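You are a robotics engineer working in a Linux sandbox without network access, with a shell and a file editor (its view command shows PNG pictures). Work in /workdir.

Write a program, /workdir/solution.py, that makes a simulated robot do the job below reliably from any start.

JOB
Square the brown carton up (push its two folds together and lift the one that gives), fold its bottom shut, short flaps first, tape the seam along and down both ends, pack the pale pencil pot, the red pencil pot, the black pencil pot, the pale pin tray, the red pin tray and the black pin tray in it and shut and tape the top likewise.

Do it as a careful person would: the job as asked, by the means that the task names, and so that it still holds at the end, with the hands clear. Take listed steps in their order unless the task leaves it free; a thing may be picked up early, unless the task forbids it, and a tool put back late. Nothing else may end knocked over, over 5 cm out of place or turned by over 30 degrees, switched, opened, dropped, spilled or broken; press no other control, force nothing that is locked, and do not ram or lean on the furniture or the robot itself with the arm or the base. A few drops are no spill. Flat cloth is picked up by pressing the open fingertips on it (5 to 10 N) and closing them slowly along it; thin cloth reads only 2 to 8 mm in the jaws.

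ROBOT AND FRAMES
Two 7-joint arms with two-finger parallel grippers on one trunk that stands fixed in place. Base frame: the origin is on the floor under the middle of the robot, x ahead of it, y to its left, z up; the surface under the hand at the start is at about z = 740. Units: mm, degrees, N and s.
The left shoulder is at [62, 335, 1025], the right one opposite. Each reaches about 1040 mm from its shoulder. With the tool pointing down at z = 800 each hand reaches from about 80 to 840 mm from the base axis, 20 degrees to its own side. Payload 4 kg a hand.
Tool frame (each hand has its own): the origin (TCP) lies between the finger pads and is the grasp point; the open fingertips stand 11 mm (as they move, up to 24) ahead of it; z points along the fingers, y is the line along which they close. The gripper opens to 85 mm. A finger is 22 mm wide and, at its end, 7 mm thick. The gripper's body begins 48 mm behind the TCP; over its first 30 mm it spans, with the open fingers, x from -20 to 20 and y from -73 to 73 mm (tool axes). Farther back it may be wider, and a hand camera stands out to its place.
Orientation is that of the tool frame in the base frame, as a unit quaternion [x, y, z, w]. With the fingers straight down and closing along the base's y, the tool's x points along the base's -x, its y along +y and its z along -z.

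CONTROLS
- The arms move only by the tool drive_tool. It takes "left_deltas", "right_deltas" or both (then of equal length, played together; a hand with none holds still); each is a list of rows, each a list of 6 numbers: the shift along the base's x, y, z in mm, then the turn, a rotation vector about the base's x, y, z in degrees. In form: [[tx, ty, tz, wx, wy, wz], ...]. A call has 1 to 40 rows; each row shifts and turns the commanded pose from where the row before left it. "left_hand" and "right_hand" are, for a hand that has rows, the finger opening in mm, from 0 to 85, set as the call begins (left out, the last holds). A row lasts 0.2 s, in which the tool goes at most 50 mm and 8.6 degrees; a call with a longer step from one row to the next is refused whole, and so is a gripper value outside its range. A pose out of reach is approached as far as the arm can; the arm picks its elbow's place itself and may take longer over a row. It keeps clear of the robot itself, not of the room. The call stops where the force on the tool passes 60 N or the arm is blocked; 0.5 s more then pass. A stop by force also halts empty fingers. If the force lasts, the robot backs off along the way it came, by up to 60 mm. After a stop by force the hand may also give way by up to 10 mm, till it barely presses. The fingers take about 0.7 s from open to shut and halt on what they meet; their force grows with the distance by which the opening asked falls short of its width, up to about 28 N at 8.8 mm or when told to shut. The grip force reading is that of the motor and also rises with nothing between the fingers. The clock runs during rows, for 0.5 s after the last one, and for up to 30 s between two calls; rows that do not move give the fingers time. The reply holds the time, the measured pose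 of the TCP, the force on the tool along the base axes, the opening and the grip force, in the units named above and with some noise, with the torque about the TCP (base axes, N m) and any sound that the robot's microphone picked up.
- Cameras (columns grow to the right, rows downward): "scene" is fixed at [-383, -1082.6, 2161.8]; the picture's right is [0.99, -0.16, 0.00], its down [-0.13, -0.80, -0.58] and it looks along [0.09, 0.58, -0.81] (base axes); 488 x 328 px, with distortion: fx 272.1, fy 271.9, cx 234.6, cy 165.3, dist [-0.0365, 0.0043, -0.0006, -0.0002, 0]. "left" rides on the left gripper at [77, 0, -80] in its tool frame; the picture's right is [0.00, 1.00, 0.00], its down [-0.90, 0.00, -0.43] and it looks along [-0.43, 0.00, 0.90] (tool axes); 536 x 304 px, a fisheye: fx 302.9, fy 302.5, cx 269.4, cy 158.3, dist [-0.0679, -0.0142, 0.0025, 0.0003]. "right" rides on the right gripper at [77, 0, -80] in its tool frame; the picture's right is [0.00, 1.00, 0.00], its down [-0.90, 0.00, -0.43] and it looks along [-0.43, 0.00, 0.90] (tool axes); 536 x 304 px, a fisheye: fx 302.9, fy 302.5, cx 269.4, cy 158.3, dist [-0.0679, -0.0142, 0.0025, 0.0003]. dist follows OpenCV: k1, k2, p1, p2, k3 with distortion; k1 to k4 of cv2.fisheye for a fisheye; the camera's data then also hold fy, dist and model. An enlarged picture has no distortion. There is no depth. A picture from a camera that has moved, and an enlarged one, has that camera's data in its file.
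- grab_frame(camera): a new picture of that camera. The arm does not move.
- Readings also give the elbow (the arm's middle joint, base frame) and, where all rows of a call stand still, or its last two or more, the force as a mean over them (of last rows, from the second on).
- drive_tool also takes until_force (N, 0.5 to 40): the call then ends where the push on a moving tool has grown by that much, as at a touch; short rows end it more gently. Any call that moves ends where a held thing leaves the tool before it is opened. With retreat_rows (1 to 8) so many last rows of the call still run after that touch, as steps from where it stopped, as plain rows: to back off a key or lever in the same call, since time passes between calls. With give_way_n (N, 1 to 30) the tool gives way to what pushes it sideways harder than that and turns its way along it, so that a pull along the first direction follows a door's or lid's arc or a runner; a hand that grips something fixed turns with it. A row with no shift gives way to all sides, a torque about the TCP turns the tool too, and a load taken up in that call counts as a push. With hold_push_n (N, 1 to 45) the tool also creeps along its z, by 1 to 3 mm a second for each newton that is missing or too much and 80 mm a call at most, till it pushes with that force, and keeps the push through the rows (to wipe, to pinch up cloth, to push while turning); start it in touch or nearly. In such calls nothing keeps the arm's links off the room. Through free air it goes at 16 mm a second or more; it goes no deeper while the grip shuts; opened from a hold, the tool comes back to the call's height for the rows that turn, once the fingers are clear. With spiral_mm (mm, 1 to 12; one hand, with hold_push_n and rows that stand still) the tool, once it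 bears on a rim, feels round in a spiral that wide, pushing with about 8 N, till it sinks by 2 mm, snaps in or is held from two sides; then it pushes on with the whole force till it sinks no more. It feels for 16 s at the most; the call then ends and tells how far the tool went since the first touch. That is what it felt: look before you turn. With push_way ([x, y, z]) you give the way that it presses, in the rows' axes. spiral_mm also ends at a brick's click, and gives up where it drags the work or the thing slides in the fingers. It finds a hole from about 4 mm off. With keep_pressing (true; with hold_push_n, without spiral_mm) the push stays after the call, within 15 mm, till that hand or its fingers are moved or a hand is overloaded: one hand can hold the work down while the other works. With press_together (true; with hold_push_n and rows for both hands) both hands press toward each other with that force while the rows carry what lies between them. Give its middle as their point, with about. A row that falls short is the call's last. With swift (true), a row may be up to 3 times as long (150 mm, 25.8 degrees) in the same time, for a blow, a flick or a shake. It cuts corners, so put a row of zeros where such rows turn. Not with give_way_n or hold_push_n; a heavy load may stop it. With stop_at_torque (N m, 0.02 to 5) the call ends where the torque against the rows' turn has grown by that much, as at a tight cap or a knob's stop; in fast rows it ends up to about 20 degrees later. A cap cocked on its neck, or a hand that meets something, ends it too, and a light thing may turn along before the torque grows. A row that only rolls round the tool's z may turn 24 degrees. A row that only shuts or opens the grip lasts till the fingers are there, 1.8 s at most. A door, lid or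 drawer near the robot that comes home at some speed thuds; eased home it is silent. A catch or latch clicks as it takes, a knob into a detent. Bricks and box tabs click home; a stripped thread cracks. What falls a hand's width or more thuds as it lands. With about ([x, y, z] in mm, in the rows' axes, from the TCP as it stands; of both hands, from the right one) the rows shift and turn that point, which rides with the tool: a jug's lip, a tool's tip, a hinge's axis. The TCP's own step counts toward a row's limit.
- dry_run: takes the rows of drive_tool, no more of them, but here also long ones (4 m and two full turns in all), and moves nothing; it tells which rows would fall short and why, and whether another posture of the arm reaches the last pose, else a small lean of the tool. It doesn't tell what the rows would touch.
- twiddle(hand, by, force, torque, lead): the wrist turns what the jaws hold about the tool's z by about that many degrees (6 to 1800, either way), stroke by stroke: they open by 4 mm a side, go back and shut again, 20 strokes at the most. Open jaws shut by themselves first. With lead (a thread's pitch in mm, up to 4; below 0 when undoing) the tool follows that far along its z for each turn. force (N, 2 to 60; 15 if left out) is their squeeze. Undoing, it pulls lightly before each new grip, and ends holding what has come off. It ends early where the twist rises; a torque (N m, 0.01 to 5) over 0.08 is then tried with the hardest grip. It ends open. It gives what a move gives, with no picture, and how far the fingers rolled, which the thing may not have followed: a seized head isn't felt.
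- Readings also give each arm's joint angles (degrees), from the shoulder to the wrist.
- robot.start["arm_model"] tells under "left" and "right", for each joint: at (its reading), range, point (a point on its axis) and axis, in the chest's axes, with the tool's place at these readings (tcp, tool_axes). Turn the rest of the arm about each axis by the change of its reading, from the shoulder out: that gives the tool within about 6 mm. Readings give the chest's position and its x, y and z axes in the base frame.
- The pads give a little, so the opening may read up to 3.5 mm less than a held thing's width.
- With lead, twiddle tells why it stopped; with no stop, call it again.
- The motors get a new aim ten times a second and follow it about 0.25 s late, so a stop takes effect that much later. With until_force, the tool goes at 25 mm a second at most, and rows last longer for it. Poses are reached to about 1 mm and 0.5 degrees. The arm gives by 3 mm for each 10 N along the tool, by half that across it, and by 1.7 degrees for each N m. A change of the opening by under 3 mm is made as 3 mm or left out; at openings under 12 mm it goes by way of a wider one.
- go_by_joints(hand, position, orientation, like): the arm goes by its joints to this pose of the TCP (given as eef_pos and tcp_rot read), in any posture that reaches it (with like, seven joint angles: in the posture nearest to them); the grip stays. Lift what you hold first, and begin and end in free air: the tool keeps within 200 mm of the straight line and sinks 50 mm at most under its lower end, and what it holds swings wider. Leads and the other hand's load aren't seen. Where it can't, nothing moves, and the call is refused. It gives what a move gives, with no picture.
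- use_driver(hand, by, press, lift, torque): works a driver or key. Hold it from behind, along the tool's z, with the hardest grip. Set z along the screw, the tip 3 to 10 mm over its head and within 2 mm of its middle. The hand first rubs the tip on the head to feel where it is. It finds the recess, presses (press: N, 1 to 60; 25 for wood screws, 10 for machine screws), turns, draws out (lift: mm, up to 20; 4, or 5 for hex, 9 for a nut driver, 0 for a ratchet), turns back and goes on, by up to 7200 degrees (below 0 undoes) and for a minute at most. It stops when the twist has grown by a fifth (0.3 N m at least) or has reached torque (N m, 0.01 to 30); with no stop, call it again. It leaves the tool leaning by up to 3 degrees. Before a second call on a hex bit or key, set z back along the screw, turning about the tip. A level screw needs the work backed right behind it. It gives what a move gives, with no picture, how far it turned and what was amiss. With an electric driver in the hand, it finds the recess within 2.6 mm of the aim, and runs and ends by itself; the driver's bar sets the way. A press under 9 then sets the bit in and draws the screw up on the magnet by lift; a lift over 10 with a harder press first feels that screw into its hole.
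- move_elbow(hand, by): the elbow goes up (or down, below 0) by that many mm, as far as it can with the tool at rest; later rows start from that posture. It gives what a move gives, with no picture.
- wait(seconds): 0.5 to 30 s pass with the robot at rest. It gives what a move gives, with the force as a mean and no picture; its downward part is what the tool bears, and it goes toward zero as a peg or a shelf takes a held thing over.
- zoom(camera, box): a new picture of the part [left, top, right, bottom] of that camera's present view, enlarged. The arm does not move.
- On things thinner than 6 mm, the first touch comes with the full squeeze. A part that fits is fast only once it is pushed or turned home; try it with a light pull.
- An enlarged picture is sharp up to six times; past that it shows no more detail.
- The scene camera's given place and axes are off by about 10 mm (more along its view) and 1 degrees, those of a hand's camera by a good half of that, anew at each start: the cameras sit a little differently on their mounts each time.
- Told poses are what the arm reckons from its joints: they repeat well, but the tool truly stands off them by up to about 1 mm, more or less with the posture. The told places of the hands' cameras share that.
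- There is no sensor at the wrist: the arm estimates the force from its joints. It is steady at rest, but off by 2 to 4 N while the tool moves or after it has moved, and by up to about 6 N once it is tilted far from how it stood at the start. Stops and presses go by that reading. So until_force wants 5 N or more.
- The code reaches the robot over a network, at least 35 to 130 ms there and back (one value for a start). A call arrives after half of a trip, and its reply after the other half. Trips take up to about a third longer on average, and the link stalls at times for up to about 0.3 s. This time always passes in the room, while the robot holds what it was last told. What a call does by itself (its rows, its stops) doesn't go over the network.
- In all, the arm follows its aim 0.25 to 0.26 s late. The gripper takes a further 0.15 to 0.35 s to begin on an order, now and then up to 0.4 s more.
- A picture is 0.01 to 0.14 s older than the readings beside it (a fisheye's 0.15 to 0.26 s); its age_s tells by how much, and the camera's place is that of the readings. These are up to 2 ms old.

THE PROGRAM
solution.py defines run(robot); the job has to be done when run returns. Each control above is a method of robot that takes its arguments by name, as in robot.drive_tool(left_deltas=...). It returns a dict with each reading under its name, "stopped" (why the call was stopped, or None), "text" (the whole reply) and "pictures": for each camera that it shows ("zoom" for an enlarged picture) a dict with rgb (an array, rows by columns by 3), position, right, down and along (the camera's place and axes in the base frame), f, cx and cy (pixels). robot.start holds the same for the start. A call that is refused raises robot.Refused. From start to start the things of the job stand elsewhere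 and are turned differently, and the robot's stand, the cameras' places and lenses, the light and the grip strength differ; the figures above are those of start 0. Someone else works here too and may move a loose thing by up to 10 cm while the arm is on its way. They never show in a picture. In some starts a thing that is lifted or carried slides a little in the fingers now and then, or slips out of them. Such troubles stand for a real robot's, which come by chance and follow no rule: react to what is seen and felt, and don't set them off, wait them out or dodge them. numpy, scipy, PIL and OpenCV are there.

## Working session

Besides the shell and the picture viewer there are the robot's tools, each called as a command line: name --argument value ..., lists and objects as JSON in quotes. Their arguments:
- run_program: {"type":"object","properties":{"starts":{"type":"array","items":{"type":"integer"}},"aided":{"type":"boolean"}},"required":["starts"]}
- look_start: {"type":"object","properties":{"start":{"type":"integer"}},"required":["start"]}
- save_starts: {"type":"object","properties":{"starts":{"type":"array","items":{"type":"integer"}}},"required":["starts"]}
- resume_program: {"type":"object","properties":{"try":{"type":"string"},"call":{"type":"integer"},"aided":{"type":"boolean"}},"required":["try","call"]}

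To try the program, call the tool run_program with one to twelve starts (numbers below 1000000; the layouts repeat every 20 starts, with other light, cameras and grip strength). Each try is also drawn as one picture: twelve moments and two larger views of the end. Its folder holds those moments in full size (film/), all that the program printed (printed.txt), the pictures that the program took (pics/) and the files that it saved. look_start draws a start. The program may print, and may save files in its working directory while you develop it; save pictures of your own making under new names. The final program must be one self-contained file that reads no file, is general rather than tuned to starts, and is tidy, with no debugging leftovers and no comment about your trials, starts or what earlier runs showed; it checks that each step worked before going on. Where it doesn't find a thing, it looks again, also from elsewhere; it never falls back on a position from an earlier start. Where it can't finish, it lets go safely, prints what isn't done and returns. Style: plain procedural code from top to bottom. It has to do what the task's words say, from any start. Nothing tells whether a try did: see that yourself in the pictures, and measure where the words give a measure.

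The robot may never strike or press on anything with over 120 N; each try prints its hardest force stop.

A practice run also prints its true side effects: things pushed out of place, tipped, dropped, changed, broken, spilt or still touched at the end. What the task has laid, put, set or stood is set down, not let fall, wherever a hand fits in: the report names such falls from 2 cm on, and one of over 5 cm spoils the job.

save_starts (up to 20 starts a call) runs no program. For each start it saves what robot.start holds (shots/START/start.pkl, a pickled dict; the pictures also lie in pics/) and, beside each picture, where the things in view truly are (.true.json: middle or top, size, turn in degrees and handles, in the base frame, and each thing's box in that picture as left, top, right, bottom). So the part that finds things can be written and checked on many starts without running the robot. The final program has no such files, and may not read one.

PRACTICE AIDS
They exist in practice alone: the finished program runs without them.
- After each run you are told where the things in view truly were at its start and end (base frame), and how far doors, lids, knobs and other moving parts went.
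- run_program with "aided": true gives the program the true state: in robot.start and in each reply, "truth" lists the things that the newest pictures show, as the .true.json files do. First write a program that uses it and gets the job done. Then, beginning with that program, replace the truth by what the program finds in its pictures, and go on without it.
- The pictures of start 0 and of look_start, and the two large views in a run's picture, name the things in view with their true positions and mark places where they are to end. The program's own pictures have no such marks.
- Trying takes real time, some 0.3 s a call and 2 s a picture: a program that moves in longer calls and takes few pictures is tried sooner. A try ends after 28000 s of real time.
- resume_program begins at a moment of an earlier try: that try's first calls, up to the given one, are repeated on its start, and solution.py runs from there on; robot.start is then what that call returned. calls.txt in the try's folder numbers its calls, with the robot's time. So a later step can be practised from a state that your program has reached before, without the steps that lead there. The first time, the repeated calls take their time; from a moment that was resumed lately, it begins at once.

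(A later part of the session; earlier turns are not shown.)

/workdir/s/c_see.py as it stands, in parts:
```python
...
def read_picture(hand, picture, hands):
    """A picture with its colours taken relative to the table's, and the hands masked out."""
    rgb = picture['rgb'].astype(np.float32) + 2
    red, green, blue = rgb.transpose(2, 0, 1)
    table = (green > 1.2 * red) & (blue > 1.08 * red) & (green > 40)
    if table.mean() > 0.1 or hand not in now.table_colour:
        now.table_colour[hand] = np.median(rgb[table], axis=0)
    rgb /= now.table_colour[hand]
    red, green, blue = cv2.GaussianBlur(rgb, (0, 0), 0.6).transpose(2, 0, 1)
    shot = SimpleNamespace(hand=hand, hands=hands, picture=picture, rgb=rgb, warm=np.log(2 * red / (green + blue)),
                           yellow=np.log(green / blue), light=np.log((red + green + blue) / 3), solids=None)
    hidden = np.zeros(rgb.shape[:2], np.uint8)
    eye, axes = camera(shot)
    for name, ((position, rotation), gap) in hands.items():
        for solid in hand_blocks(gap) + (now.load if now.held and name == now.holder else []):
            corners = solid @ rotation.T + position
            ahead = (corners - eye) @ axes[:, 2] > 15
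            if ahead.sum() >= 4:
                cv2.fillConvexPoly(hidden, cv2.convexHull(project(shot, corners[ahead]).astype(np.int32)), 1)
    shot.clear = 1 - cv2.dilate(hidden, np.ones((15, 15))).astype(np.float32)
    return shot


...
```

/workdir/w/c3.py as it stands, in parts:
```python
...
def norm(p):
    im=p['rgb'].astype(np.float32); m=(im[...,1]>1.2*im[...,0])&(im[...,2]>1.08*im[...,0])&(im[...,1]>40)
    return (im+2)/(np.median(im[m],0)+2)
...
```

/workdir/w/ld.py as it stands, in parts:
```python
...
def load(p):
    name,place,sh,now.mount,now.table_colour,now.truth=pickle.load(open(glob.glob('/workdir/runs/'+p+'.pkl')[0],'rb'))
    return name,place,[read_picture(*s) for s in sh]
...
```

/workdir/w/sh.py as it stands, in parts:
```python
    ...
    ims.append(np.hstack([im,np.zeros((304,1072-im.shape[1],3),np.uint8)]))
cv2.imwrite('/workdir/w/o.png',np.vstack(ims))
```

run_program --starts '[92,93,94,95,96,97,98,99,100,101,102,108]'

```text
start 92: the program ran to its end; ended at 1480 s after 563 calls; force stops 0; side effects: none; picture: runs/087_start92/film.png
truly, at the start (base frame, mm): brown carton middle [423.0, -205.0, 742.0], turned -90.0 degrees; pale pencil pot middle [300.0, 170.0, 775.0], turned -51.0 degrees; brown carton inside top [381.0, -205.0, 823.0], turned -90.0 degrees; red pencil pot middle [420.0, 203.0, 775.0], turned -122.0 degrees; black pencil pot middle [630.0, 108.0, 775.0], turned 86.0 degrees; pale pin tray middle [282.0, 19.0, 757.0], turned -173.0 degrees; red pin tray middle [406.0, -4.0, 757.0], turned 29.0 degrees; black pin tray middle [638.0, 0.0, 757.0], turned -55.0 degrees; brown carton left wall middle [423.0, -175.0, 748.0], turned to 2.0 degrees (shut 90.0, open 0.0); brown carton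 left bottom flap middle [338.0, -175.0, 748.0], turned to 0.0 degrees (shut 90.0, open 0.0); brown carton front bottom flap middle [334.0, -205.0, 742.0], turned to 0.0 degrees (shut 90.0, open 0.0); brown carton left top flap middle [508.0, -175.0, 748.0], turned to 0.0 degrees (shut 90.0, open 0.0); brown carton front top flap middle [512.0, -205.0, 742.0], turned to 0.0 degrees (shut 90.0, open 0.0); brown carton back wall middle [423.0, -365.0, 751.0], turned to 178.0 degrees (shut 90.0, open 0.0); brown carton back bottom flap middle [334.0, -365.0, 751.0], turned to 0.0 degrees (shut 90.0, open 0.0); brown carton back top flap middle [512.0, -365.0, 751.0], turned to 0.0 degrees (shut 90.0, open 0.0)
truly, at the end (base frame, mm): brown carton middle [542.0, -327.0, 790.0], turned -80.0 degrees; peen hammer middle [328.0, 612.0, 788.0], turned -90.0 degrees; paper label middle [546.0, 620.0, 816.0], turned -90.0 degrees; red tape gun middle [442.0, -619.0, 769.0], turned 10.0 degrees; brown carton right top flap middle [474.0, -412.0, 834.0], turned to 89.9 degrees (shut 90.0, open 0.0); brown carton right wall middle [481.0, -452.0, 790.0], turned to 89.8 degrees (shut 90.0, open 0.0); label feeder middle [599.0, 620.0, 777.0], turned -90.0 degrees; brown carton back top flap middle [421.0, -349.0, 838.0], turned to 90.2 degrees (shut 90.0, open 0.0)
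truly, parts that move: brown carton left wall turns from 90 (shut) to 0 (open) degrees: 2 at the start, 2 to 134.7 on the way, 89.8 at the end; brown carton left bottom flap turns from 90 (shut) to 0 (open) degrees: 0 at the start, 0 to 93.4 on the way, 89.7 at the end; brown carton front bottom flap turns from 90 (shut) to 0 (open) degrees: 0 at the start, 0 to 90.4 on the way, 90 at the end; brown carton left top flap turns from 90 (shut) to 0 (open) degrees: 0 at the start, 0 to 93.7 on the way, 89.9 at the end; brown carton front top flap turns from 90 (shut) to 0 (open) degrees: 0 at the start, -38.9 to 90.3 on the way, 90.2 at the end; brown carton back wall turns from 90 (shut) to 0 (open) degrees: 178 at the start, 45.3 to 178 on the way, 90.2 at the end; brown carton back bottom flap turns from 90 (shut) to 0 (open) degrees: 0 at the start, -3.5 to 90.3 on the way, 90 at the end; brown carton back top flap turns from 90 (shut) to 0 (open) degrees: 0 at the start, -38.1 to 90.4 on the way, 90.2 at the end
Trouble while trying to tape its bottom: the tape gun has slipped out of the fingers
Trouble while trying to pack the red pencil pot: the red pencil pot is no longer under the hand
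Trouble while trying to tape its top: the tape gun has slipped out of the fingers

start 93: the program ran to its end; ended at 1241 s after 503 calls; force stops 0; side effects: none; picture: runs/087_start93/film.png
truly, at the start (base frame, mm): brown carton middle [369.0, -77.0, 742.0], turned -78.0 degrees; pale pencil pot middle [414.0, 231.0, 775.0], turned 64.0 degrees; brown carton inside top [328.0, -86.0, 823.0], turned -78.0 degrees; red pencil pot middle [601.0, 335.0, 775.0], turned -49.0 degrees; black pencil pot middle [516.0, 229.0, 775.0], turned 90.0 degrees; pale pin tray middle [350.0, 115.0, 757.0], turned -107.0 degrees; red pin tray middle [477.0, 131.0, 757.0], turned -136.0 degrees; black pin tray middle [638.0, 198.0, 757.0], turned -10.0 degrees; brown carton left wall middle [362.0, -48.0, 748.0], turned to 2.0 degrees (shut 90.0, open 0.0); brown carton left top flap middle [445.0, -30.0, 748.0], turned to 0.0 degrees (shut 90.0, open 0.0); brown carton left bottom flap middle [279.0, -66.0, 748.0], turned to 0.0 degrees (shut 90.0, open 0.0); brown carton front top flap middle [456.0, -58.0, 742.0], turned to 0.0 degrees (shut 90.0, open 0.0); brown carton front bottom flap middle [282.0, -96.0, 742.0], turned to 0.0 degrees (shut 90.0, open 0.0); brown carton back wall middle [403.0, -234.0, 751.0], turned to 178.0 degrees (shut 90.0, open 0.0); brown carton back top flap middle [490.0, -215.0, 751.0], turned to 0.0 degrees (shut 90.0, open 0.0); brown carton back bottom flap middle [316.0, -252.0, 751.0], turned to 0.0 degrees (shut 90.0, open 0.0)
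truly, at the end (base frame, mm): brown carton middle [587.0, -169.0, 790.0], turned -70.0 degrees; peen hammer middle [328.0, 762.0, 788.0], turned -90.0 degrees; paper label middle [546.0, 770.0, 816.0], turned -90.0 degrees; label feeder middle [599.0, 770.0, 777.0], turned -90.0 degrees
truly, parts that move: brown carton left wall turns from 90 (shut) to 0 (open) degrees: 2 at the start, 2 to 133.7 on the way, 89 at the end; brown carton left top flap turns from 90 (shut) to 0 (open) degrees: 0 at the start, 0 to 94.2 on the way, 90 at the end; brown carton left bottom flap turns from 90 (shut) to 0 (open) degrees: 0 at the start, 0 to 93.8 on the way, 89.7 at the end; brown carton front top flap turns from 90 (shut) to 0 (open) degrees: 0 at the start, -35.6 to 90.3 on the way, 90.3 at the end; brown carton front bottom flap turns from 90 (shut) to 0 (open) degrees: 0 at the start, 0 to 90.4 on the way, 90 at the end; brown carton back wall turns from 90 (shut) to 0 (open) degrees: 178 at the start, 46.3 to 178 on the way, 91 at the end; brown carton back top flap turns from 90 (shut) to 0 (open) degrees: 0 at the start, -40 to 90.4 on the way, 90.2 at the end; brown carton back bottom flap turns from 90 (shut) to 0 (open) degrees: 0 at the start, -4.1 to 90.3 on the way, 90 at the end

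start 94: the program ran to its end; ended at 1256 s after 484 calls; force stops 0; side effects: none; picture: runs/087_start94/film.png
truly, at the start (base frame, mm): brown carton middle [365.0, -180.0, 742.0], turned -98.0 degrees; pale pencil pot middle [258.0, 233.0, 775.0], turned 136.0 degrees; brown carton inside top [324.0, -173.0, 823.0], turned -98.0 degrees; red pencil pot middle [450.0, 117.0, 775.0], turned -104.0 degrees; black pencil pot middle [346.0, 183.0, 775.0], turned -20.0 degrees; pale pin tray middle [253.0, 109.0, 757.0], turned 95.0 degrees; red pin tray middle [434.0, 5.0, 757.0], turned -104.0 degrees; black pin tray middle [455.0, 245.0, 757.0], turned 73.0 degrees; brown carton left top flap middle [454.0, -162.0, 748.0], turned to 0.0 degrees (shut 90.0, open 0.0); leaflet middle [653.0, -150.0, 873.0], turned -87.0 degrees; brown carton left wall middle [370.0, -150.0, 748.0], turned to 2.0 degrees (shut 90.0, open 0.0); brown carton front top flap middle [453.0, -193.0, 742.0], turned to 0.0 degrees (shut 90.0, open 0.0); brown carton left bottom flap middle [286.0, -137.0, 748.0], turned to 0.0 degrees (shut 90.0, open 0.0); brown carton front bottom flap middle [277.0, -166.0, 742.0], turned to 0.0 degrees (shut 90.0, open 0.0); brown carton back top flap middle [430.0, -351.0, 751.0], turned to 0.0 degrees (shut 90.0, open 0.0); brown carton back wall middle [342.0, -338.0, 751.0], turned to 178.0 degrees (shut 90.0, open 0.0)
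truly, at the end (base frame, mm): brown carton middle [460.0, -298.0, 790.0], turned -69.0 degrees; paper label middle [496.0, 670.0, 816.0], turned -90.0 degrees; peen hammer middle [278.0, 662.0, 788.0], turned -90.0 degrees; label feeder middle [549.0, 670.0, 777.0], turned -90.0 degrees; red tape gun middle [484.0, -582.0, 769.0], turned 21.0 degrees; brown carton right top flap middle [409.0, -395.0, 834.0], turned to 90.0 degrees (shut 90.0, open 0.0); brown carton right wall middle [424.0, -433.0, 790.0], turned to 89.2 degrees (shut 90.0, open 0.0); brown carton back top flap middle [346.0, -344.0, 838.0], turned to 90.2 degrees (shut 90.0, open 0.0)
truly, parts that move: brown carton left top flap turns from 90 (shut) to 0 (open) degrees: 0 at the start, 0 to 94.6 on the way, 90 at the end; brown carton left wall turns from 90 (shut) to 0 (open) degrees: 2 at the start, 2 to 133.2 on the way, 89.2 at the end; brown carton front top flap turns from 90 (shut) to 0 (open) degrees: 0 at the start, -43.2 to 90.3 on the way, 90.3 at the end; brown carton left bottom flap turns from 90 (shut) to 0 (open) degrees: 0 at the start, 0 to 93.6 on the way, 89.7 at the end; brown carton front bottom flap turns from 90 (shut) to 0 (open) degrees: 0 at the start, 0 to 90.4 on the way, 90 at the end; brown carton back top flap turns from 90 (shut) to 0 (open) degrees: 0 at the start, -32.3 to 90.5 on the way, 90.2 at the end; brown carton back wall turns from 90 (shut) to 0 (open) degrees: 178 at the start, 46.8 to 178 on the way, 90.8 at the end; brown carton back bottom flap turns from 90 (shut) to 0 (open) degrees: 0 at the start, -3.2 to 90.3 on the way, 90 at the end
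Trouble while trying to pack the red pencil pot: the red pencil pot has slipped out of the fingers

start 95: the program ran to its end; ended at 1244 s after 469 calls; force stops 0; side effects: none; picture: runs/087_start95/film.png
truly, at the start (base frame, mm): brown carton middle [377.0, -258.0, 742.0], turned -64.0 degrees; pale pencil pot middle [299.0, 229.0, 775.0], turned 35.0 degrees; brown carton inside top [340.0, -277.0, 823.0], turned -64.0 degrees; red pencil pot middle [503.0, -16.0, 775.0], turned -103.0 degrees; black pencil pot middle [388.0, 210.0, 775.0], turned -118.0 degrees; pale pin tray middle [377.0, -39.0, 757.0], turned 48.0 degrees; red pin tray middle [580.0, 202.0, 757.0], turned -65.0 degrees; black pin tray middle [360.0, 101.0, 757.0], turned 144.0 degrees; brown carton back top flap middle [528.0, -363.0, 751.0], turned to 0.0 degrees (shut 90.0, open 0.0); brown carton back wall middle [448.0, -402.0, 751.0], turned to 178.0 degrees (shut 90.0, open 0.0); leaflet middle [737.0, -213.0, 873.0], turned -82.0 degrees; brown carton front top flap middle [457.0, -219.0, 742.0], turned to 0.0 degrees (shut 90.0, open 0.0); brown carton left top flap middle [440.0, -194.0, 748.0], turned to 0.0 degrees (shut 90.0, open 0.0); brown carton left wall middle [364.0, -231.0, 748.0], turned to 2.0 degrees (shut 90.0, open 0.0); brown carton back bottom flap middle [368.0, -441.0, 751.0], turned to 0.0 degrees (shut 90.0, open 0.0); brown carton front bottom flap middle [298.0, -298.0, 742.0], turned to 0.0 degrees (shut 90.0, open 0.0)
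truly, at the end (base frame, mm): brown carton middle [549.0, -326.0, 790.0], turned -80.0 degrees; peen hammer middle [328.0, 612.0, 788.0], turned -90.0 degrees; paper label middle [546.0, 620.0, 816.0], turned -90.0 degrees; red tape gun middle [463.0, -630.0, 769.0], turned 17.0 degrees; brown carton right top flap middle [481.0, -413.0, 834.0], turned to 89.9 degrees (shut 90.0, open 0.0); brown carton right wall middle [489.0, -453.0, 790.0], turned to 88.5 degrees (shut 90.0, open 0.0); label feeder middle [599.0, 620.0, 777.0], turned -90.0 degrees; brown carton back top flap middle [429.0, -352.0, 838.0], turned to 90.2 degrees (shut 90.0, open 0.0)
truly, parts that move: brown carton back top flap turns from 90 (shut) to 0 (open) degrees: 0 at the start, -40.9 to 90.4 on the way, 90.2 at the end; brown carton back wall turns from 90 (shut) to 0 (open) degrees: 178 at the start, 46 to 178 on the way, 91.5 at the end; brown carton front top flap turns from 90 (shut) to 0 (open) degrees: 0 at the start, -36.7 to 90.3 on the way, 90.2 at the end; brown carton left top flap turns from 90 (shut) to 0 (open) degrees: 0 at the start, 0 to 92.1 on the way, 89.9 at the end; brown carton left wall turns from 90 (shut) to 0 (open) degrees: 2 at the start, 2 to 134 on the way, 88.5 at the end; brown carton back bottom flap turns from 90 (shut) to 0 (open) degrees: 0 at the start, -3.7 to 90.3 on the way, 90 at the end; brown carton front bottom flap turns from 90 (shut) to 0 (open) degrees: 0 at the start, 0 to 90.4 on the way, 90 at the end; brown carton left bottom flap turns from 90 (shut) to 0 (open) degrees: 0 at the start, 0 to 93.6 on the way, 89.7 at the end
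Trouble while trying to pack the pale pin tray: the pale pin tray is no longer under the hand

start 96: the program ran to its end; ended at 1095 s after 425 calls; force stops 0; side effects: none; picture: runs/087_start96/film.png
truly, at the start (base frame, mm): brown carton middle [423.0, -155.0, 742.0], turned -90.0 degrees; pale pencil pot middle [343.0, 135.0, 775.0], turned -144.0 degrees; brown carton inside top [381.0, -155.0, 823.0], turned -90.0 degrees; red pencil pot middle [409.0, 215.0, 775.0], turned 86.0 degrees; black pencil pot middle [516.0, 150.0, 775.0], turned -158.0 degrees; pale pin tray middle [343.0, 35.0, 757.0], turned 85.0 degrees; red pin tray middle [311.0, 266.0, 757.0], turned -67.0 degrees; black pin tray middle [468.0, 61.0, 757.0], turned 26.0 degrees; brown carton left wall middle [423.0, -125.0, 748.0], turned to 2.0 degrees (shut 90.0, open 0.0); brown carton left top flap middle [508.0, -125.0, 748.0], turned to 0.0 degrees (shut 90.0, open 0.0); brown carton left bottom flap middle [338.0, -125.0, 748.0], turned to 0.0 degrees (shut 90.0, open 0.0); brown carton front top flap middle [512.0, -155.0, 742.0], turned to 0.0 degrees (shut 90.0, open 0.0); brown carton front bottom flap middle [334.0, -155.0, 742.0], turned to 0.0 degrees (shut 90.0, open 0.0); brown carton back wall middle [423.0, -315.0, 751.0], turned to 178.0 degrees (shut 90.0, open 0.0); brown carton back top flap middle [512.0, -315.0, 751.0], turned to 0.0 degrees (shut 90.0, open 0.0); brown carton back bottom flap middle [334.0, -315.0, 751.0], turned to 0.0 degrees (shut 90.0, open 0.0)
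truly, at the end (base frame, mm): brown carton middle [544.0, -272.0, 790.0], turned -70.0 degrees; peen hammer middle [328.0, 662.0, 788.0], turned -90.0 degrees; paper label middle [546.0, 670.0, 816.0], turned -90.0 degrees; red tape gun middle [442.0, -569.0, 769.0], turned 10.0 degrees; label feeder middle [599.0, 670.0, 777.0], turned -90.0 degrees
truly, parts that move: brown carton left wall turns from 90 (shut) to 0 (open) degrees: 2 at the start, 2 to 135 on the way, 89.2 at the end; brown carton left top flap turns from 90 (shut) to 0 (open) degrees: 0 at the start, 0 to 94.4 on the way, 90 at the end; brown carton left bottom flap turns from 90 (shut) to 0 (open) degrees: 0 at the start, 0 to 93.6 on the way, 89.7 at the end; brown carton front top flap turns from 90 (shut) to 0 (open) degrees: 0 at the start, -36.2 to 90.3 on the way, 90.3 at the end; brown carton front bottom flap turns from 90 (shut) to 0 (open) degrees: 0 at the start, 0 to 90.4 on the way, 90 at the end; brown carton back wall turns from 90 (shut) to 0 (open) degrees: 178 at the start, 45 to 178 on the way, 90.8 at the end; brown carton back top flap turns from 90 (shut) to 0 (open) degrees: 0 at the start, -41.3 to 90.5 on the way, 90.1 at the end; brown carton back bottom flap turns from 90 (shut) to 0 (open) degrees: 0 at the start, -2.8 to 90.3 on the way, 90 at the end

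start 97: the program ran to its end; ended at 1172 s after 453 calls; force stops 0; side effects: none; picture: runs/087_start97/film.png
truly, at the start (base frame, mm): brown carton middle [339.0, -158.0, 742.0], turned -82.0 degrees; pale pencil pot middle [378.0, 190.0, 775.0], turned -90.0 degrees; brown carton inside top [297.0, -164.0, 823.0], turned -82.0 degrees; red pencil pot middle [525.0, 189.0, 775.0], turned -163.0 degrees; black pencil pot middle [695.0, 141.0, 775.0], turned -176.0 degrees; pale pin tray middle [314.0, 29.0, 757.0], turned -144.0 degrees; red pin tray middle [467.0, 38.0, 757.0], turned 124.0 degrees; black pin tray middle [590.0, 54.0, 757.0], turned 164.0 degrees; brown carton back top flap middle [450.0, -304.0, 751.0], turned to 0.0 degrees (shut 90.0, open 0.0); brown carton front top flap middle [427.0, -146.0, 742.0], turned to 0.0 degrees (shut 90.0, open 0.0); brown carton left top flap middle [419.0, -116.0, 748.0], turned to 0.0 degrees (shut 90.0, open 0.0); brown carton back wall middle [362.0, -316.0, 751.0], turned to 178.0 degrees (shut 90.0, open 0.0); brown carton left wall middle [335.0, -128.0, 748.0], turned to 2.0 degrees (shut 90.0, open 0.0); leaflet middle [777.0, -232.0, 873.0], turned -85.0 degrees; brown carton back bottom flap middle [274.0, -329.0, 751.0], turned to 0.0 degrees (shut 90.0, open 0.0); brown carton left bottom flap middle [250.0, -140.0, 748.0], turned to 0.0 degrees (shut 90.0, open 0.0)
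truly, at the end (base frame, mm): brown carton middle [449.0, -360.0, 790.0], turned -90.0 degrees; paper label middle [546.0, 670.0, 816.0], turned -90.0 degrees; brown carton right top flap middle [366.0, -433.0, 834.0], turned to 90.0 degrees (shut 90.0, open 0.0); brown carton right wall middle [367.0, -474.0, 790.0], turned to 88.9 degrees (shut 90.0, open 0.0); red tape gun middle [483.0, -535.0, 769.0], turned 18.0 degrees; label feeder middle [599.0, 670.0, 777.0], turned -90.0 degrees; brown carton back top flap middle [326.0, -364.0, 838.0], turned to 90.2 degrees (shut 90.0, open 0.0); brown carton front top flap middle [408.0, -360.0, 838.0], turned to 90.2 degrees (shut 90.0, open 0.0)
truly, parts that move: brown carton back top flap turns from 90 (shut) to 0 (open) degrees: 0 at the start, -37.6 to 90.4 on the way, 90.2 at the end; brown carton front top flap turns from 90 (shut) to 0 (open) degrees: 0 at the start, -37.3 to 90.3 on the way, 90.2 at the end; brown carton left top flap turns from 90 (shut) to 0 (open) degrees: 0 at the start, 0 to 93.5 on the way, 89.9 at the end; brown carton back wall turns from 90 (shut) to 0 (open) degrees: 178 at the start, 45.9 to 178 on the way, 91.1 at the end; brown carton left wall turns from 90 (shut) to 0 (open) degrees: 2 at the start, 2 to 134.1 on the way, 88.9 at the end; brown carton back bottom flap turns from 90 (shut) to 0 (open) degrees: 0 at the start, -3.7 to 90.3 on the way, 90 at the end; brown carton left bottom flap turns from 90 (shut) to 0 (open) degrees: 0 at the start, 0 to 93.4 on the way, 89.7 at the end; brown carton front bottom flap turns from 90 (shut) to 0 (open) degrees: 0 at the start, 0 to 90.4 on the way, 90 at the end

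start 98: the program ran to its end; ended at 1132 s after 426 calls; force stops 0; side effects: none; picture: runs/087_start98/film.png
truly, at the start (base frame, mm): brown carton middle [448.0, -280.0, 742.0], turned -71.0 degrees; pale pencil pot middle [447.0, 100.0, 775.0], turned -102.0 degrees; brown carton inside top [408.0, -294.0, 823.0], turned -71.0 degrees; red pencil pot middle [367.0, -93.0, 775.0], turned 169.0 degrees; black pencil pot middle [351.0, 47.0, 775.0], turned 20.0 degrees; pale pin tray middle [590.0, 93.0, 757.0], turned 57.0 degrees; red pin tray middle [460.0, -11.0, 757.0], turned 166.0 degrees; black pin tray middle [627.0, -114.0, 757.0], turned -147.0 degrees; brown carton left wall middle [438.0, -251.0, 748.0], turned to 2.0 degrees (shut 90.0, open 0.0); brown carton left bottom flap middle [358.0, -279.0, 748.0], turned to 0.0 degrees (shut 90.0, open 0.0); brown carton front bottom flap middle [364.0, -309.0, 742.0], turned to 0.0 degrees (shut 90.0, open 0.0); brown carton back wall middle [501.0, -430.0, 751.0], turned to 178.0 degrees (shut 90.0, open 0.0); brown carton back bottom flap middle [417.0, -460.0, 751.0], turned to 0.0 degrees (shut 90.0, open 0.0); brown carton left top flap middle [518.0, -223.0, 748.0], turned to 0.0 degrees (shut 90.0, open 0.0); brown carton front top flap middle [532.0, -250.0, 742.0], turned to 0.0 degrees (shut 90.0, open 0.0); brown carton back top flap middle [584.0, -401.0, 751.0], turned to 0.0 degrees (shut 90.0, open 0.0)
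truly, at the end (base frame, mm): brown carton middle [477.0, -375.0, 790.0], turned -88.0 degrees; peen hammer middle [378.0, 562.0, 788.0], turned -90.0 degrees; brown carton right top flap middle [397.0, -449.0, 834.0], turned to 89.9 degrees (shut 90.0, open 0.0); brown carton right wall middle [398.0, -490.0, 790.0], turned to 89.7 degrees (shut 90.0, open 0.0); paper label middle [596.0, 570.0, 816.0], turned -90.0 degrees; brown carton back top flap middle [354.0, -380.0, 838.0], turned to 90.1 degrees (shut 90.0, open 0.0); brown carton front top flap middle [436.0, -377.0, 838.0], turned to 90.2 degrees (shut 90.0, open 0.0); brown carton back wall middle [313.0, -381.0, 790.0], turned to 90.3 degrees (shut 90.0, open 0.0); red tape gun middle [619.0, -674.0, 769.0], turned -16.0 degrees
truly, parts that move: brown carton left wall turns from 90 (shut) to 0 (open) degrees: 2 at the start, 2 to 134.4 on the way, 89.7 at the end; brown carton left bottom flap turns from 90 (shut) to 0 (open) degrees: 0 at the start, 0 to 94.4 on the way, 89.7 at the end; brown carton front bottom flap turns from 90 (shut) to 0 (open) degrees: 0 at the start, 0 to 90.5 on the way, 90 at the end; brown carton back wall turns from 90 (shut) to 0 (open) degrees: 178 at the start, 45.6 to 178 on the way, 90.3 at the end; brown carton back bottom flap turns from 90 (shut) to 0 (open) degrees: 0 at the start, -3.9 to 90.3 on the way, 90 at the end; brown carton left top flap turns from 90 (shut) to 0 (open) degrees: 0 at the start, 0 to 92.9 on the way, 89.9 at the end; brown carton front top flap turns from 90 (shut) to 0 (open) degrees: 0 at the start, -39.1 to 90.3 on the way, 90.2 at the end; brown carton back top flap turns from 90 (shut) to 0 (open) degrees: 0 at the start, -34.8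 to 90.4 on the way, 90.1 at the end

start 99: the program ran to its end; ended at 1331 s after 556 calls; force stops 0; side effects: none; picture: runs/087_start99/film.png
truly, at the start (base frame, mm): brown carton middle [399.0, -247.0, 742.0], turned -106.0 degrees; pale pencil pot middle [526.0, 191.0, 775.0], turned -63.0 degrees; brown carton inside top [358.0, -236.0, 823.0], turned -106.0 degrees; red pencil pot middle [348.0, 62.0, 775.0], turned -94.0 degrees; black pencil pot middle [412.0, -35.0, 775.0], turned -96.0 degrees; pale pin tray middle [311.0, -55.0, 757.0], turned -6.0 degrees; red pin tray middle [487.0, 53.0, 757.0], turned 83.0 degrees; black pin tray middle [635.0, -64.0, 757.0], turned 103.0 degrees; brown carton left top flap middle [489.0, -242.0, 748.0], turned to 0.0 degrees (shut 90.0, open 0.0); brown carton front top flap middle [484.0, -272.0, 742.0], turned to 0.0 degrees (shut 90.0, open 0.0); brown carton left wall middle [407.0, -218.0, 748.0], turned to 2.0 degrees (shut 90.0, open 0.0); leaflet middle [680.0, -397.0, 873.0], turned -99.0 degrees; brown carton back top flap middle [440.0, -426.0, 751.0], turned to 0.0 degrees (shut 90.0, open 0.0); brown carton back wall middle [355.0, -401.0, 751.0], turned to 178.0 degrees (shut 90.0, open 0.0); brown carton left bottom flap middle [325.0, -195.0, 748.0], turned to 0.0 degrees (shut 90.0, open 0.0); brown carton front bottom flap middle [313.0, -223.0, 742.0], turned to 0.0 degrees (shut 90.0, open 0.0)
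truly, at the end (base frame, mm): brown carton middle [483.0, -379.0, 790.0], turned -90.0 degrees; peen hammer middle [328.0, 562.0, 788.0], turned -90.0 degrees; red tape gun middle [476.0, -719.0, 769.0], turned -1.0 degrees; brown carton right top flap middle [401.0, -452.0, 834.0], turned to 90.0 degrees (shut 90.0, open 0.0); paper label middle [546.0, 570.0, 816.0], turned -90.0 degrees; brown carton right wall middle [401.0, -492.0, 790.0], turned to 88.8 degrees (shut 90.0, open 0.0); brown carton back top flap middle [360.0, -382.0, 838.0], turned to 90.0 degrees (shut 90.0, open 0.0); brown carton front top flap middle [442.0, -379.0, 838.0], turned to 90.2 degrees (shut 90.0, open 0.0); label feeder middle [599.0, 570.0, 777.0], turned -90.0 degrees; brown carton back wall middle [320.0, -382.0, 790.0], turned to 91.2 degrees (shut 90.0, open 0.0)
truly, parts that move: brown carton left top flap turns from 90 (shut) to 0 (open) degrees: 0 at the start, 0 to 93.9 on the way, 90 at the end; brown carton front top flap turns from 90 (shut) to 0 (open) degrees: 0 at the start, -39.9 to 90.3 on the way, 90.2 at the end; brown carton left wall turns from 90 (shut) to 0 (open) degrees: 2 at the start, 2 to 133.4 on the way, 88.8 at the end; brown carton back top flap turns from 90 (shut) to 0 (open) degrees: 0 at the start, -35.5 to 90.4 on the way, 90 at the end; brown carton back wall turns from 90 (shut) to 0 (open) degrees: 178 at the start, 46.6 to 178 on the way, 91.2 at the end; brown carton left bottom flap turns from 90 (shut) to 0 (open) degrees: 0 at the start, 0 to 94.1 on the way, 89.7 at the end; brown carton front bottom flap turns from 90 (shut) to 0 (open) degrees: 0 at the start, 0 to 90.4 on the way, 90 at the end; brown carton back bottom flap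 turns from 90 (shut) to 0 (open) degrees: 0 at the start, -2.2 to 90.3 on the way, 90 at the end
Trouble while trying to tape its bottom: the tape gun has slipped out of the fingers
Trouble while trying to tape its bottom: the tape gun has slipped out of the fingers
Trouble while trying to stand it upright: the carton is not fast between the hands
Trouble while trying to pack the pale pencil pot: the pale pencil pot is no longer under the hand
Trouble while trying to pack the red pin tray: the red pin tray has slipped out of the fingers

start 100: the program ran to its end; ended at 1070 s after 424 calls; force stops 0; side effects: none; picture: runs/087_start100/film.png
truly, at the start (base frame, mm): brown carton middle [473.0, -307.0, 742.0], turned -105.0 degrees; pale pencil pot middle [357.0, 175.0, 775.0], turned 55.0 degrees; brown carton inside top [432.0, -296.0, 823.0], turned -105.0 degrees; red pencil pot middle [357.0, 45.0, 775.0], turned -108.0 degrees; black pencil pot middle [603.0, 117.0, 775.0], turned -4.0 degrees; pale pin tray middle [345.0, -67.0, 757.0], turned -99.0 degrees; red pin tray middle [484.0, -78.0, 757.0], turned -170.0 degrees; black pin tray middle [511.0, 44.0, 757.0], turned -16.0 degrees; brown carton left wall middle [481.0, -278.0, 748.0], turned to 2.0 degrees (shut 90.0, open 0.0); brown carton left bottom flap middle [399.0, -256.0, 748.0], turned to 0.0 degrees (shut 90.0, open 0.0); brown carton left top flap middle [563.0, -301.0, 748.0], turned to 0.0 degrees (shut 90.0, open 0.0); brown carton front bottom flap middle [387.0, -284.0, 742.0], turned to 0.0 degrees (shut 90.0, open 0.0); brown carton front top flap middle [558.0, -331.0, 742.0], turned to 0.0 degrees (shut 90.0, open 0.0); brown carton back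 wall middle [431.0, -462.0, 751.0], turned to 178.0 degrees (shut 90.0, open 0.0); brown carton back bottom flap middle [345.0, -438.0, 751.0], turned to 0.0 degrees (shut 90.0, open 0.0); brown carton back top flap middle [516.0, -485.0, 751.0], turned to 0.0 degrees (shut 90.0, open 0.0)
truly, at the end (base frame, mm): brown carton middle [566.0, -327.0, 790.0], turned -81.0 degrees; peen hammer middle [328.0, 562.0, 788.0], turned -90.0 degrees; red tape gun middle [449.0, -704.0, 769.0], turned 24.0 degrees; paper label middle [546.0, 570.0, 816.0], turned -90.0 degrees; brown carton right top flap middle [497.0, -413.0, 834.0], turned to 90.0 degrees (shut 90.0, open 0.0); brown carton right wall middle [504.0, -453.0, 790.0], turned to 88.5 degrees (shut 90.0, open 0.0); label feeder middle [599.0, 570.0, 777.0], turned -90.0 degrees; brown carton back top flap middle [446.0, -351.0, 838.0], turned to 90.2 degrees (shut 90.0, open 0.0)
truly, parts that move: brown carton left wall turns from 90 (shut) to 0 (open) degrees: 2 at the start, 2 to 133.7 on the way, 88.5 at the end; brown carton left bottom flap turns from 90 (shut) to 0 (open) degrees: 0 at the start, 0 to 93.4 on the way, 89.7 at the end; brown carton left top flap turns from 90 (shut) to 0 (open) degrees: 0 at the start, 0 to 94 on the way, 89.9 at the end; brown carton front bottom flap turns from 90 (shut) to 0 (open) degrees: 0 at the start, 0 to 90.4 on the way, 90 at the end; brown carton front top flap turns from 90 (shut) to 0 (open) degrees: 0 at the start, -37.7 to 90.3 on the way, 90.2 at the end; brown carton back wall turns from 90 (shut) to 0 (open) degrees: 178 at the start, 46.3 to 178 on the way, 91.5 at the end; brown carton back bottom flap turns from 90 (shut) to 0 (open) degrees: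 0 at the start, -3.9 to 90.3 on the way, 90 at the end; brown carton back top flap turns from 90 (shut) to 0 (open) degrees: 0 at the start, -38.7 to 90.4 on the way, 90.2 at the end

start 101: the program ran to its end; ended at 1159 s after 445 calls; force stops 0; side effects: none; picture: runs/087_start101/film.png
truly, at the start (base frame, mm): brown carton middle [588.0, -225.0, 742.0], turned -105.0 degrees; pale pencil pot middle [438.0, 32.0, 775.0], turned 101.0 degrees; brown carton inside top [547.0, -214.0, 823.0], turned -105.0 degrees; red pencil pot middle [495.0, 208.0, 775.0], turned -172.0 degrees; black pencil pot middle [534.0, 116.0, 775.0], turned -140.0 degrees; pale pin tray middle [388.0, -104.0, 757.0], turned -43.0 degrees; red pin tray middle [405.0, 199.0, 757.0], turned -129.0 degrees; black pin tray middle [572.0, 11.0, 757.0], turned -171.0 degrees; brown carton left bottom flap middle [513.0, -174.0, 748.0], turned to 0.0 degrees (shut 90.0, open 0.0); brown carton front bottom flap middle [502.0, -202.0, 742.0], turned to 0.0 degrees (shut 90.0, open 0.0); brown carton left wall middle [595.0, -195.0, 748.0], turned to 2.0 degrees (shut 90.0, open 0.0); brown carton back bottom flap middle [461.0, -356.0, 751.0], turned to 0.0 degrees (shut 90.0, open 0.0); brown carton back wall middle [547.0, -379.0, 751.0], turned to 178.0 degrees (shut 90.0, open 0.0); brown carton left top flap middle [678.0, -217.0, 748.0], turned to 0.0 degrees (shut 90.0, open 0.0); brown carton front top flap middle [674.0, -247.0, 742.0], turned to 0.0 degrees (shut 90.0, open 0.0); brown carton back top flap middle [633.0, -402.0, 751.0], turned to 0.0 degrees (shut 90.0, open 0.0)
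truly, at the end (base frame, mm): brown carton middle [557.0, -325.0, 790.0], turned -79.0 degrees; paper label middle [596.0, 620.0, 816.0], turned -90.0 degrees; red tape gun middle [546.0, -650.0, 769.0], turned 35.0 degrees; brown carton right top flap middle [491.0, -411.0, 834.0], turned to 90.0 degrees (shut 90.0, open 0.0); brown carton right wall middle [498.0, -451.0, 790.0], turned to 89.9 degrees (shut 90.0, open 0.0); brown carton back top flap middle [437.0, -349.0, 838.0], turned to 90.2 degrees (shut 90.0, open 0.0)
truly, parts that move: brown carton left bottom flap turns from 90 (shut) to 0 (open) degrees: 0 at the start, 0 to 93.7 on the way, 89.7 at the end; brown carton front bottom flap turns from 90 (shut) to 0 (open) degrees: 0 at the start, 0 to 90.5 on the way, 90 at the end; brown carton left wall turns from 90 (shut) to 0 (open) degrees: 2 at the start, 2 to 134.6 on the way, 89.9 at the end; brown carton back bottom flap turns from 90 (shut) to 0 (open) degrees: 0 at the start, -3.3 to 90.3 on the way, 90 at the end; brown carton back wall turns from 90 (shut) to 0 (open) degrees: 178 at the start, 45.4 to 178 on the way, 90.1 at the end; brown carton left top flap turns from 90 (shut) to 0 (open) degrees: 0 at the start, 0 to 94.6 on the way, 90 at the end; brown carton front top flap turns from 90 (shut) to 0 (open) degrees: 0 at the start, -42 to 90.3 on the way, 90.3 at the end; brown carton back top flap turns from 90 (shut) to 0 (open) degrees: 0 at the start, -34.2 to 90.5 on the way, 90.2 at the end
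Trouble while trying to pack the black pencil pot: the black pencil pot is no longer under the hand

start 102: the program ran to its end; ended at 1139 s after 443 calls; force stops 0; side effects: none; picture: runs/087_start102/film.png
truly, at the start (base frame, mm): brown carton middle [504.0, -306.0, 742.0], turned -107.0 degrees; pale pencil pot middle [535.0, -93.0, 775.0], turned 177.0 degrees; brown carton inside top [464.0, -294.0, 823.0], turned -107.0 degrees; red pencil pot middle [612.0, -90.0, 775.0], turned -3.0 degrees; black pencil pot middle [374.0, 14.0, 775.0], turned -6.0 degrees; pale pin tray middle [432.0, -80.0, 757.0], turned -145.0 degrees; red pin tray middle [495.0, 113.0, 757.0], turned 23.0 degrees; black pin tray middle [646.0, 167.0, 757.0], turned 43.0 degrees; brown carton left bottom flap middle [432.0, -253.0, 748.0], turned to 0.0 degrees (shut 90.0, open 0.0); brown carton left wall middle [513.0, -277.0, 748.0], turned to 2.0 degrees (shut 90.0, open 0.0); brown carton front bottom flap middle [419.0, -280.0, 742.0], turned to 0.0 degrees (shut 90.0, open 0.0); brown carton left top flap middle [594.0, -301.0, 748.0], turned to 0.0 degrees (shut 90.0, open 0.0); brown carton back bottom flap middle [374.0, -434.0, 751.0], turned to 0.0 degrees (shut 90.0, open 0.0); brown carton front top flap middle [590.0, -331.0, 742.0], turned to 0.0 degrees (shut 90.0, open 0.0); brown carton back wall middle [459.0, -459.0, 751.0], turned to 178.0 degrees (shut 90.0, open 0.0); brown carton back top flap middle [544.0, -484.0, 751.0], turned to 0.0 degrees (shut 90.0, open 0.0)
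truly, at the end (base frame, mm): brown carton middle [487.0, -379.0, 790.0], turned -90.0 degrees; peen hammer middle [378.0, 562.0, 788.0], turned -90.0 degrees; brown carton right top flap middle [405.0, -452.0, 834.0], turned to 90.0 degrees (shut 90.0, open 0.0); red tape gun middle [498.0, -691.0, 769.0], turned 9.0 degrees; brown carton right wall middle [406.0, -493.0, 790.0], turned to 89.4 degrees (shut 90.0, open 0.0); paper label middle [596.0, 570.0, 816.0], turned -90.0 degrees; brown carton back top flap middle [364.0, -382.0, 838.0], turned to 90.2 degrees (shut 90.0, open 0.0); brown carton front top flap middle [446.0, -380.0, 838.0], turned to 90.3 degrees (shut 90.0, open 0.0); brown carton back wall middle [323.0, -382.0, 790.0], turned to 90.6 degrees (shut 90.0, open 0.0)
truly, parts that move: brown carton left bottom flap turns from 90 (shut) to 0 (open) degrees: 0 at the start, 0 to 93.8 on the way, 89.7 at the end; brown carton left wall turns from 90 (shut) to 0 (open) degrees: 2 at the start, 2 to 134.5 on the way, 89.4 at the end; brown carton front bottom flap turns from 90 (shut) to 0 (open) degrees: 0 at the start, 0 to 90.4 on the way, 90 at the end; brown carton left top flap turns from 90 (shut) to 0 (open) degrees: 0 at the start, 0 to 93.5 on the way, 90 at the end; brown carton back bottom flap turns from 90 (shut) to 0 (open) degrees: 0 at the start, -3.4 to 90.3 on the way, 90 at the end; brown carton front top flap turns from 90 (shut) to 0 (open) degrees: 0 at the start, -37.6 to 90.3 on the way, 90.3 at the end; brown carton back wall turns from 90 (shut) to 0 (open) degrees: 178 at the start, 45.5 to 178 on the way, 90.6 at the end; brown carton back top flap turns from 90 (shut) to 0 (open) degrees: 0 at the start, -38.8 to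 90.5 on the way, 90.2 at the end

start 108: the program ran to its end; ended at 1088 s after 421 calls; force stops 0; side effects: none; picture: runs/087_start108/film.png
truly, at the start (base frame, mm): brown carton middle [346.0, -215.0, 742.0], turned -74.0 degrees; pale pencil pot middle [528.0, 208.0, 775.0], turned 137.0 degrees; brown carton inside top [305.0, -227.0, 823.0], turned -74.0 degrees; red pencil pot middle [618.0, -43.0, 775.0], turned 40.0 degrees; black pencil pot middle [351.0, 46.0, 775.0], turned 90.0 degrees; pale pin tray middle [291.0, 139.0, 757.0], turned 102.0 degrees; red pin tray middle [473.0, 44.0, 757.0], turned -133.0 degrees; black pin tray middle [640.0, 100.0, 757.0], turned -176.0 degrees; leaflet middle [689.0, -332.0, 873.0], turned -90.0 degrees; brown carton back top flap middle [476.0, -344.0, 751.0], turned to 0.0 degrees (shut 90.0, open 0.0); brown carton back wall middle [390.0, -369.0, 751.0], turned to 178.0 degrees (shut 90.0, open 0.0); brown carton front top flap middle [431.0, -190.0, 742.0], turned to 0.0 degrees (shut 90.0, open 0.0); brown carton left top flap middle [419.0, -163.0, 748.0], turned to 0.0 degrees (shut 90.0, open 0.0); brown carton left wall middle [338.0, -186.0, 748.0], turned to 2.0 degrees (shut 90.0, open 0.0); brown carton back bottom flap middle [305.0, -393.0, 751.0], turned to 0.0 degrees (shut 90.0, open 0.0); brown carton front bottom flap middle [261.0, -240.0, 742.0], turned to 0.0 degrees (shut 90.0, open 0.0)
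truly, at the end (base frame, mm): brown carton middle [521.0, -325.0, 790.0], turned -80.0 degrees; peen hammer middle [328.0, 562.0, 788.0], turned -90.0 degrees; paper label middle [546.0, 570.0, 816.0], turned -90.0 degrees; red tape gun middle [485.0, -660.0, 769.0], turned 11.0 degrees; brown carton right top flap middle [453.0, -412.0, 834.0], turned to 89.9 degrees (shut 90.0, open 0.0); brown carton right wall middle [461.0, -451.0, 790.0], turned to 89.0 degrees (shut 90.0, open 0.0); label feeder middle [599.0, 570.0, 777.0], turned -90.0 degrees; brown carton back top flap middle [400.0, -350.0, 838.0], turned to 90.1 degrees (shut 90.0, open 0.0)
truly, parts that move: brown carton back top flap turns from 90 (shut) to 0 (open) degrees: 0 at the start, -35.7 to 90.4 on the way, 90.1 at the end; brown carton back wall turns from 90 (shut) to 0 (open) degrees: 178 at the start, 45.6 to 178 on the way, 91 at the end; brown carton front top flap turns from 90 (shut) to 0 (open) degrees: 0 at the start, -40.6 to 90.3 on the way, 90.2 at the end; brown carton left top flap turns from 90 (shut) to 0 (open) degrees: 0 at the start, 0 to 94.2 on the way, 89.9 at the end; brown carton left wall turns from 90 (shut) to 0 (open) degrees: 2 at the start, 2 to 134.4 on the way, 89 at the end; brown carton back bottom flap turns from 90 (shut) to 0 (open) degrees: 0 at the start, -3.9 to 90.3 on the way, 90 at the end; brown carton front bottom flap turns from 90 (shut) to 0 (open) degrees: 0 at the start, 0 to 90.4 on the way, 90 at the end; brown carton left bottom flap turns from 90 (shut) to 0 (open) degrees: 0 at the start, 0 to 93.4 on the way, 89.7 at the end
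```

View /workdir/runs/087_start99/film.png

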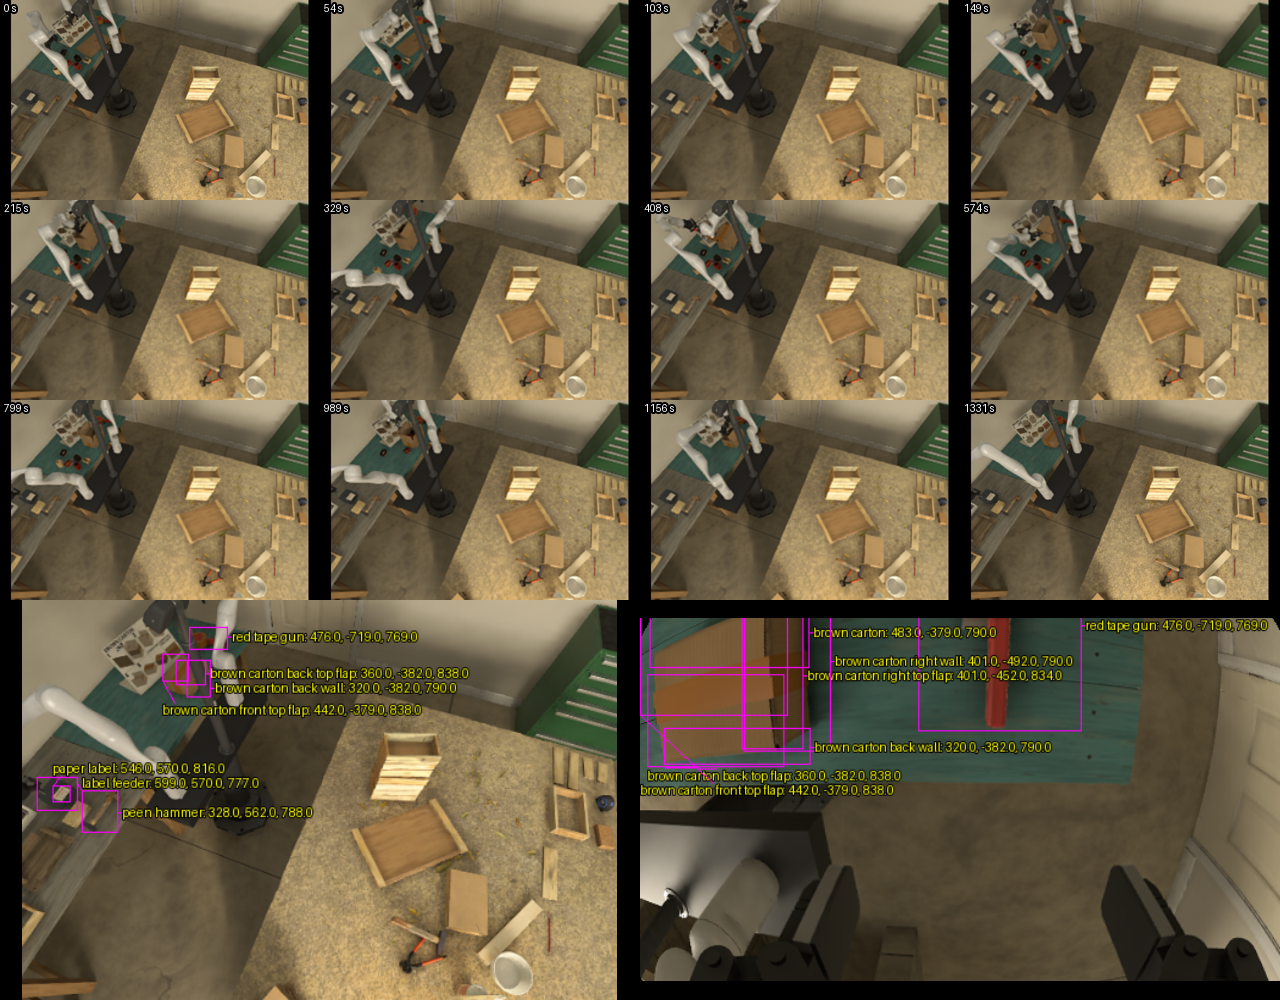

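```bash
cd /workdir; ls runs/087_start99 runs/087_start99/film; ls runs/087_start99/pics/*.png | wc -l; ls runs/087_start99/pics/*.png | tail -12; head -5 runs/087_start99/calls.txt; tail -40 runs/087_start99/calls.txt | cut -c1-150
```

```text
runs/087_start99:
calls.txt
film
film.png
pics
printed.txt
solution.py

runs/087_start99/film:
00_0s.png
01_54s.png
02_103s.png
03_149s.png
04_215s.png
05_329s.png
06_408s.png
07_574s.png
08_799s.png
09_989s.png
10_1156s.png
11_1331s.png
110
runs/087_start99/pics/525_right.png
runs/087_start99/pics/541_left.png
runs/087_start99/pics/542_right.png
runs/087_start99/pics/546_right.png
runs/087_start99/pics/548_right.png
runs/087_start99/pics/553_right.png
runs/087_start99/pics/556_left.png
runs/087_start99/pics/573_right.png
runs/087_start99/pics/592_right.png
runs/087_start99/pics/596_right.png
runs/087_start99/pics/602_left.png
runs/087_start99/pics/603_right.png
1 1.3 s drive_tool
2 5.7 s go_by_joints
3 9.4 s drive_tool
4 10.4 s drive_tool
5 10.5 s grab_frame
517 1238.2 s move_elbow
518 1239.1 s move_elbow
519 1239.2 s grab_frame
520 1242.9 s drive_tool
521 1243.8 s move_elbow
522 1244.6 s move_elbow
523 1248.0 s drive_tool
524 1248.9 s move_elbow
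525 1249.8 s move_elbow
526 1253.5 s drive_tool
527 1255.9 s drive_tool
528 1258.5 s drive_tool
529 1261.5 s drive_tool
530 1263.2 s drive_tool
531 1265.6 s drive_tool
532 1267.0 s drive_tool
533 1275.8 s drive_tool
534 1277.6 s drive_tool
535 1286.7 s drive_tool
536 1288.8 s drive_tool
537 1288.9 s grab_frame
538 1293.4 s drive_tool
539 1295.8 s drive_tool
540 1297.3 s drive_tool
541 1297.3 s grab_frame
542 1300.0 s drive_tool
543 1303.9 s go_by_joints
544 1313.9 s go_by_joints
545 1315.1 s drive_tool
546 1316.1 s drive_tool
547 1316.2 s grab_frame
548 1316.2 s grab_frame
549 1318.3 s drive_tool
550 1319.3 s drive_tool
551 1320.9 s drive_tool
552 1321.8 s drive_tool
553 1322.8 s drive_tool
554 1325.2 s drive_tool
555 1325.9 s drive_tool
556 1331.3 s drive_tool
```

```bash
cd /workdir/w; cat > chk.py <<'E'
# chk.py runs... : bottom tape, contents, top tape from the program's own pictures
import sys,glob,json,cv2,numpy as np
rows=[]
for run in sys.argv[1:]:
    fs=[f for f in sorted(glob.glob(f'/workdir/runs/{run}/pics/*.png'),key=lambda f:int(f.split('/')[-1].split('_')[0])) if 'scene' not in f]
    P=[np.array(json.load(open(f[:-4]+'.json'))['position']) for f in fs]; N=[int(f.split('/')[-1].split('_')[0]) for f in fs]
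    pairs=[(i,np.linalg.norm(P[i]-P[i+1]),P[i][2]) for i in range(len(fs)-1) if N[i+1]-N[i]==1 and 'left' in fs[i] and 'right' in fs[i+1]]
    tape=[i for i,d,z in pairs if abs(d-600)<6 and abs(z-1150)<6]
    looks=[i for i,d,z in pairs if abs(d-420)<6 and i<tape[-1]]
    def red(i):
        im=cv2.imread(fs[i]).astype(float)[60:240,170:370]; return ((im[...,2]>2.0*im[...,1])&(im[...,2]>50)).sum()
    full=[i for i in looks if red(i)+red(i+1)>150][-1]
    bottom=[i for i in tape if i<full][-1]
    row=[cv2.imread(fs[j])[45:255,138:398] for i in (bottom,full,tape[-1]) for j in (i,i+1)]
    row=np.hstack(row).copy(); cv2.putText(row,run[-3:]+' %d'%len(tape),(2,14),0,.5,(0,255,255),1); rows.append(row)
cv2.imwrite('/workdir/w/o.png',np.vstack(rows))
E
python3 chk.py 087_start92 087_start93 087_start94 087_start95 087_start96 087_start97; cp o.png o1.png; python3 chk.py 087_start98 087_start99 087_start100 087_start101 087_start102 087_start108
```

```text
(no output)
```

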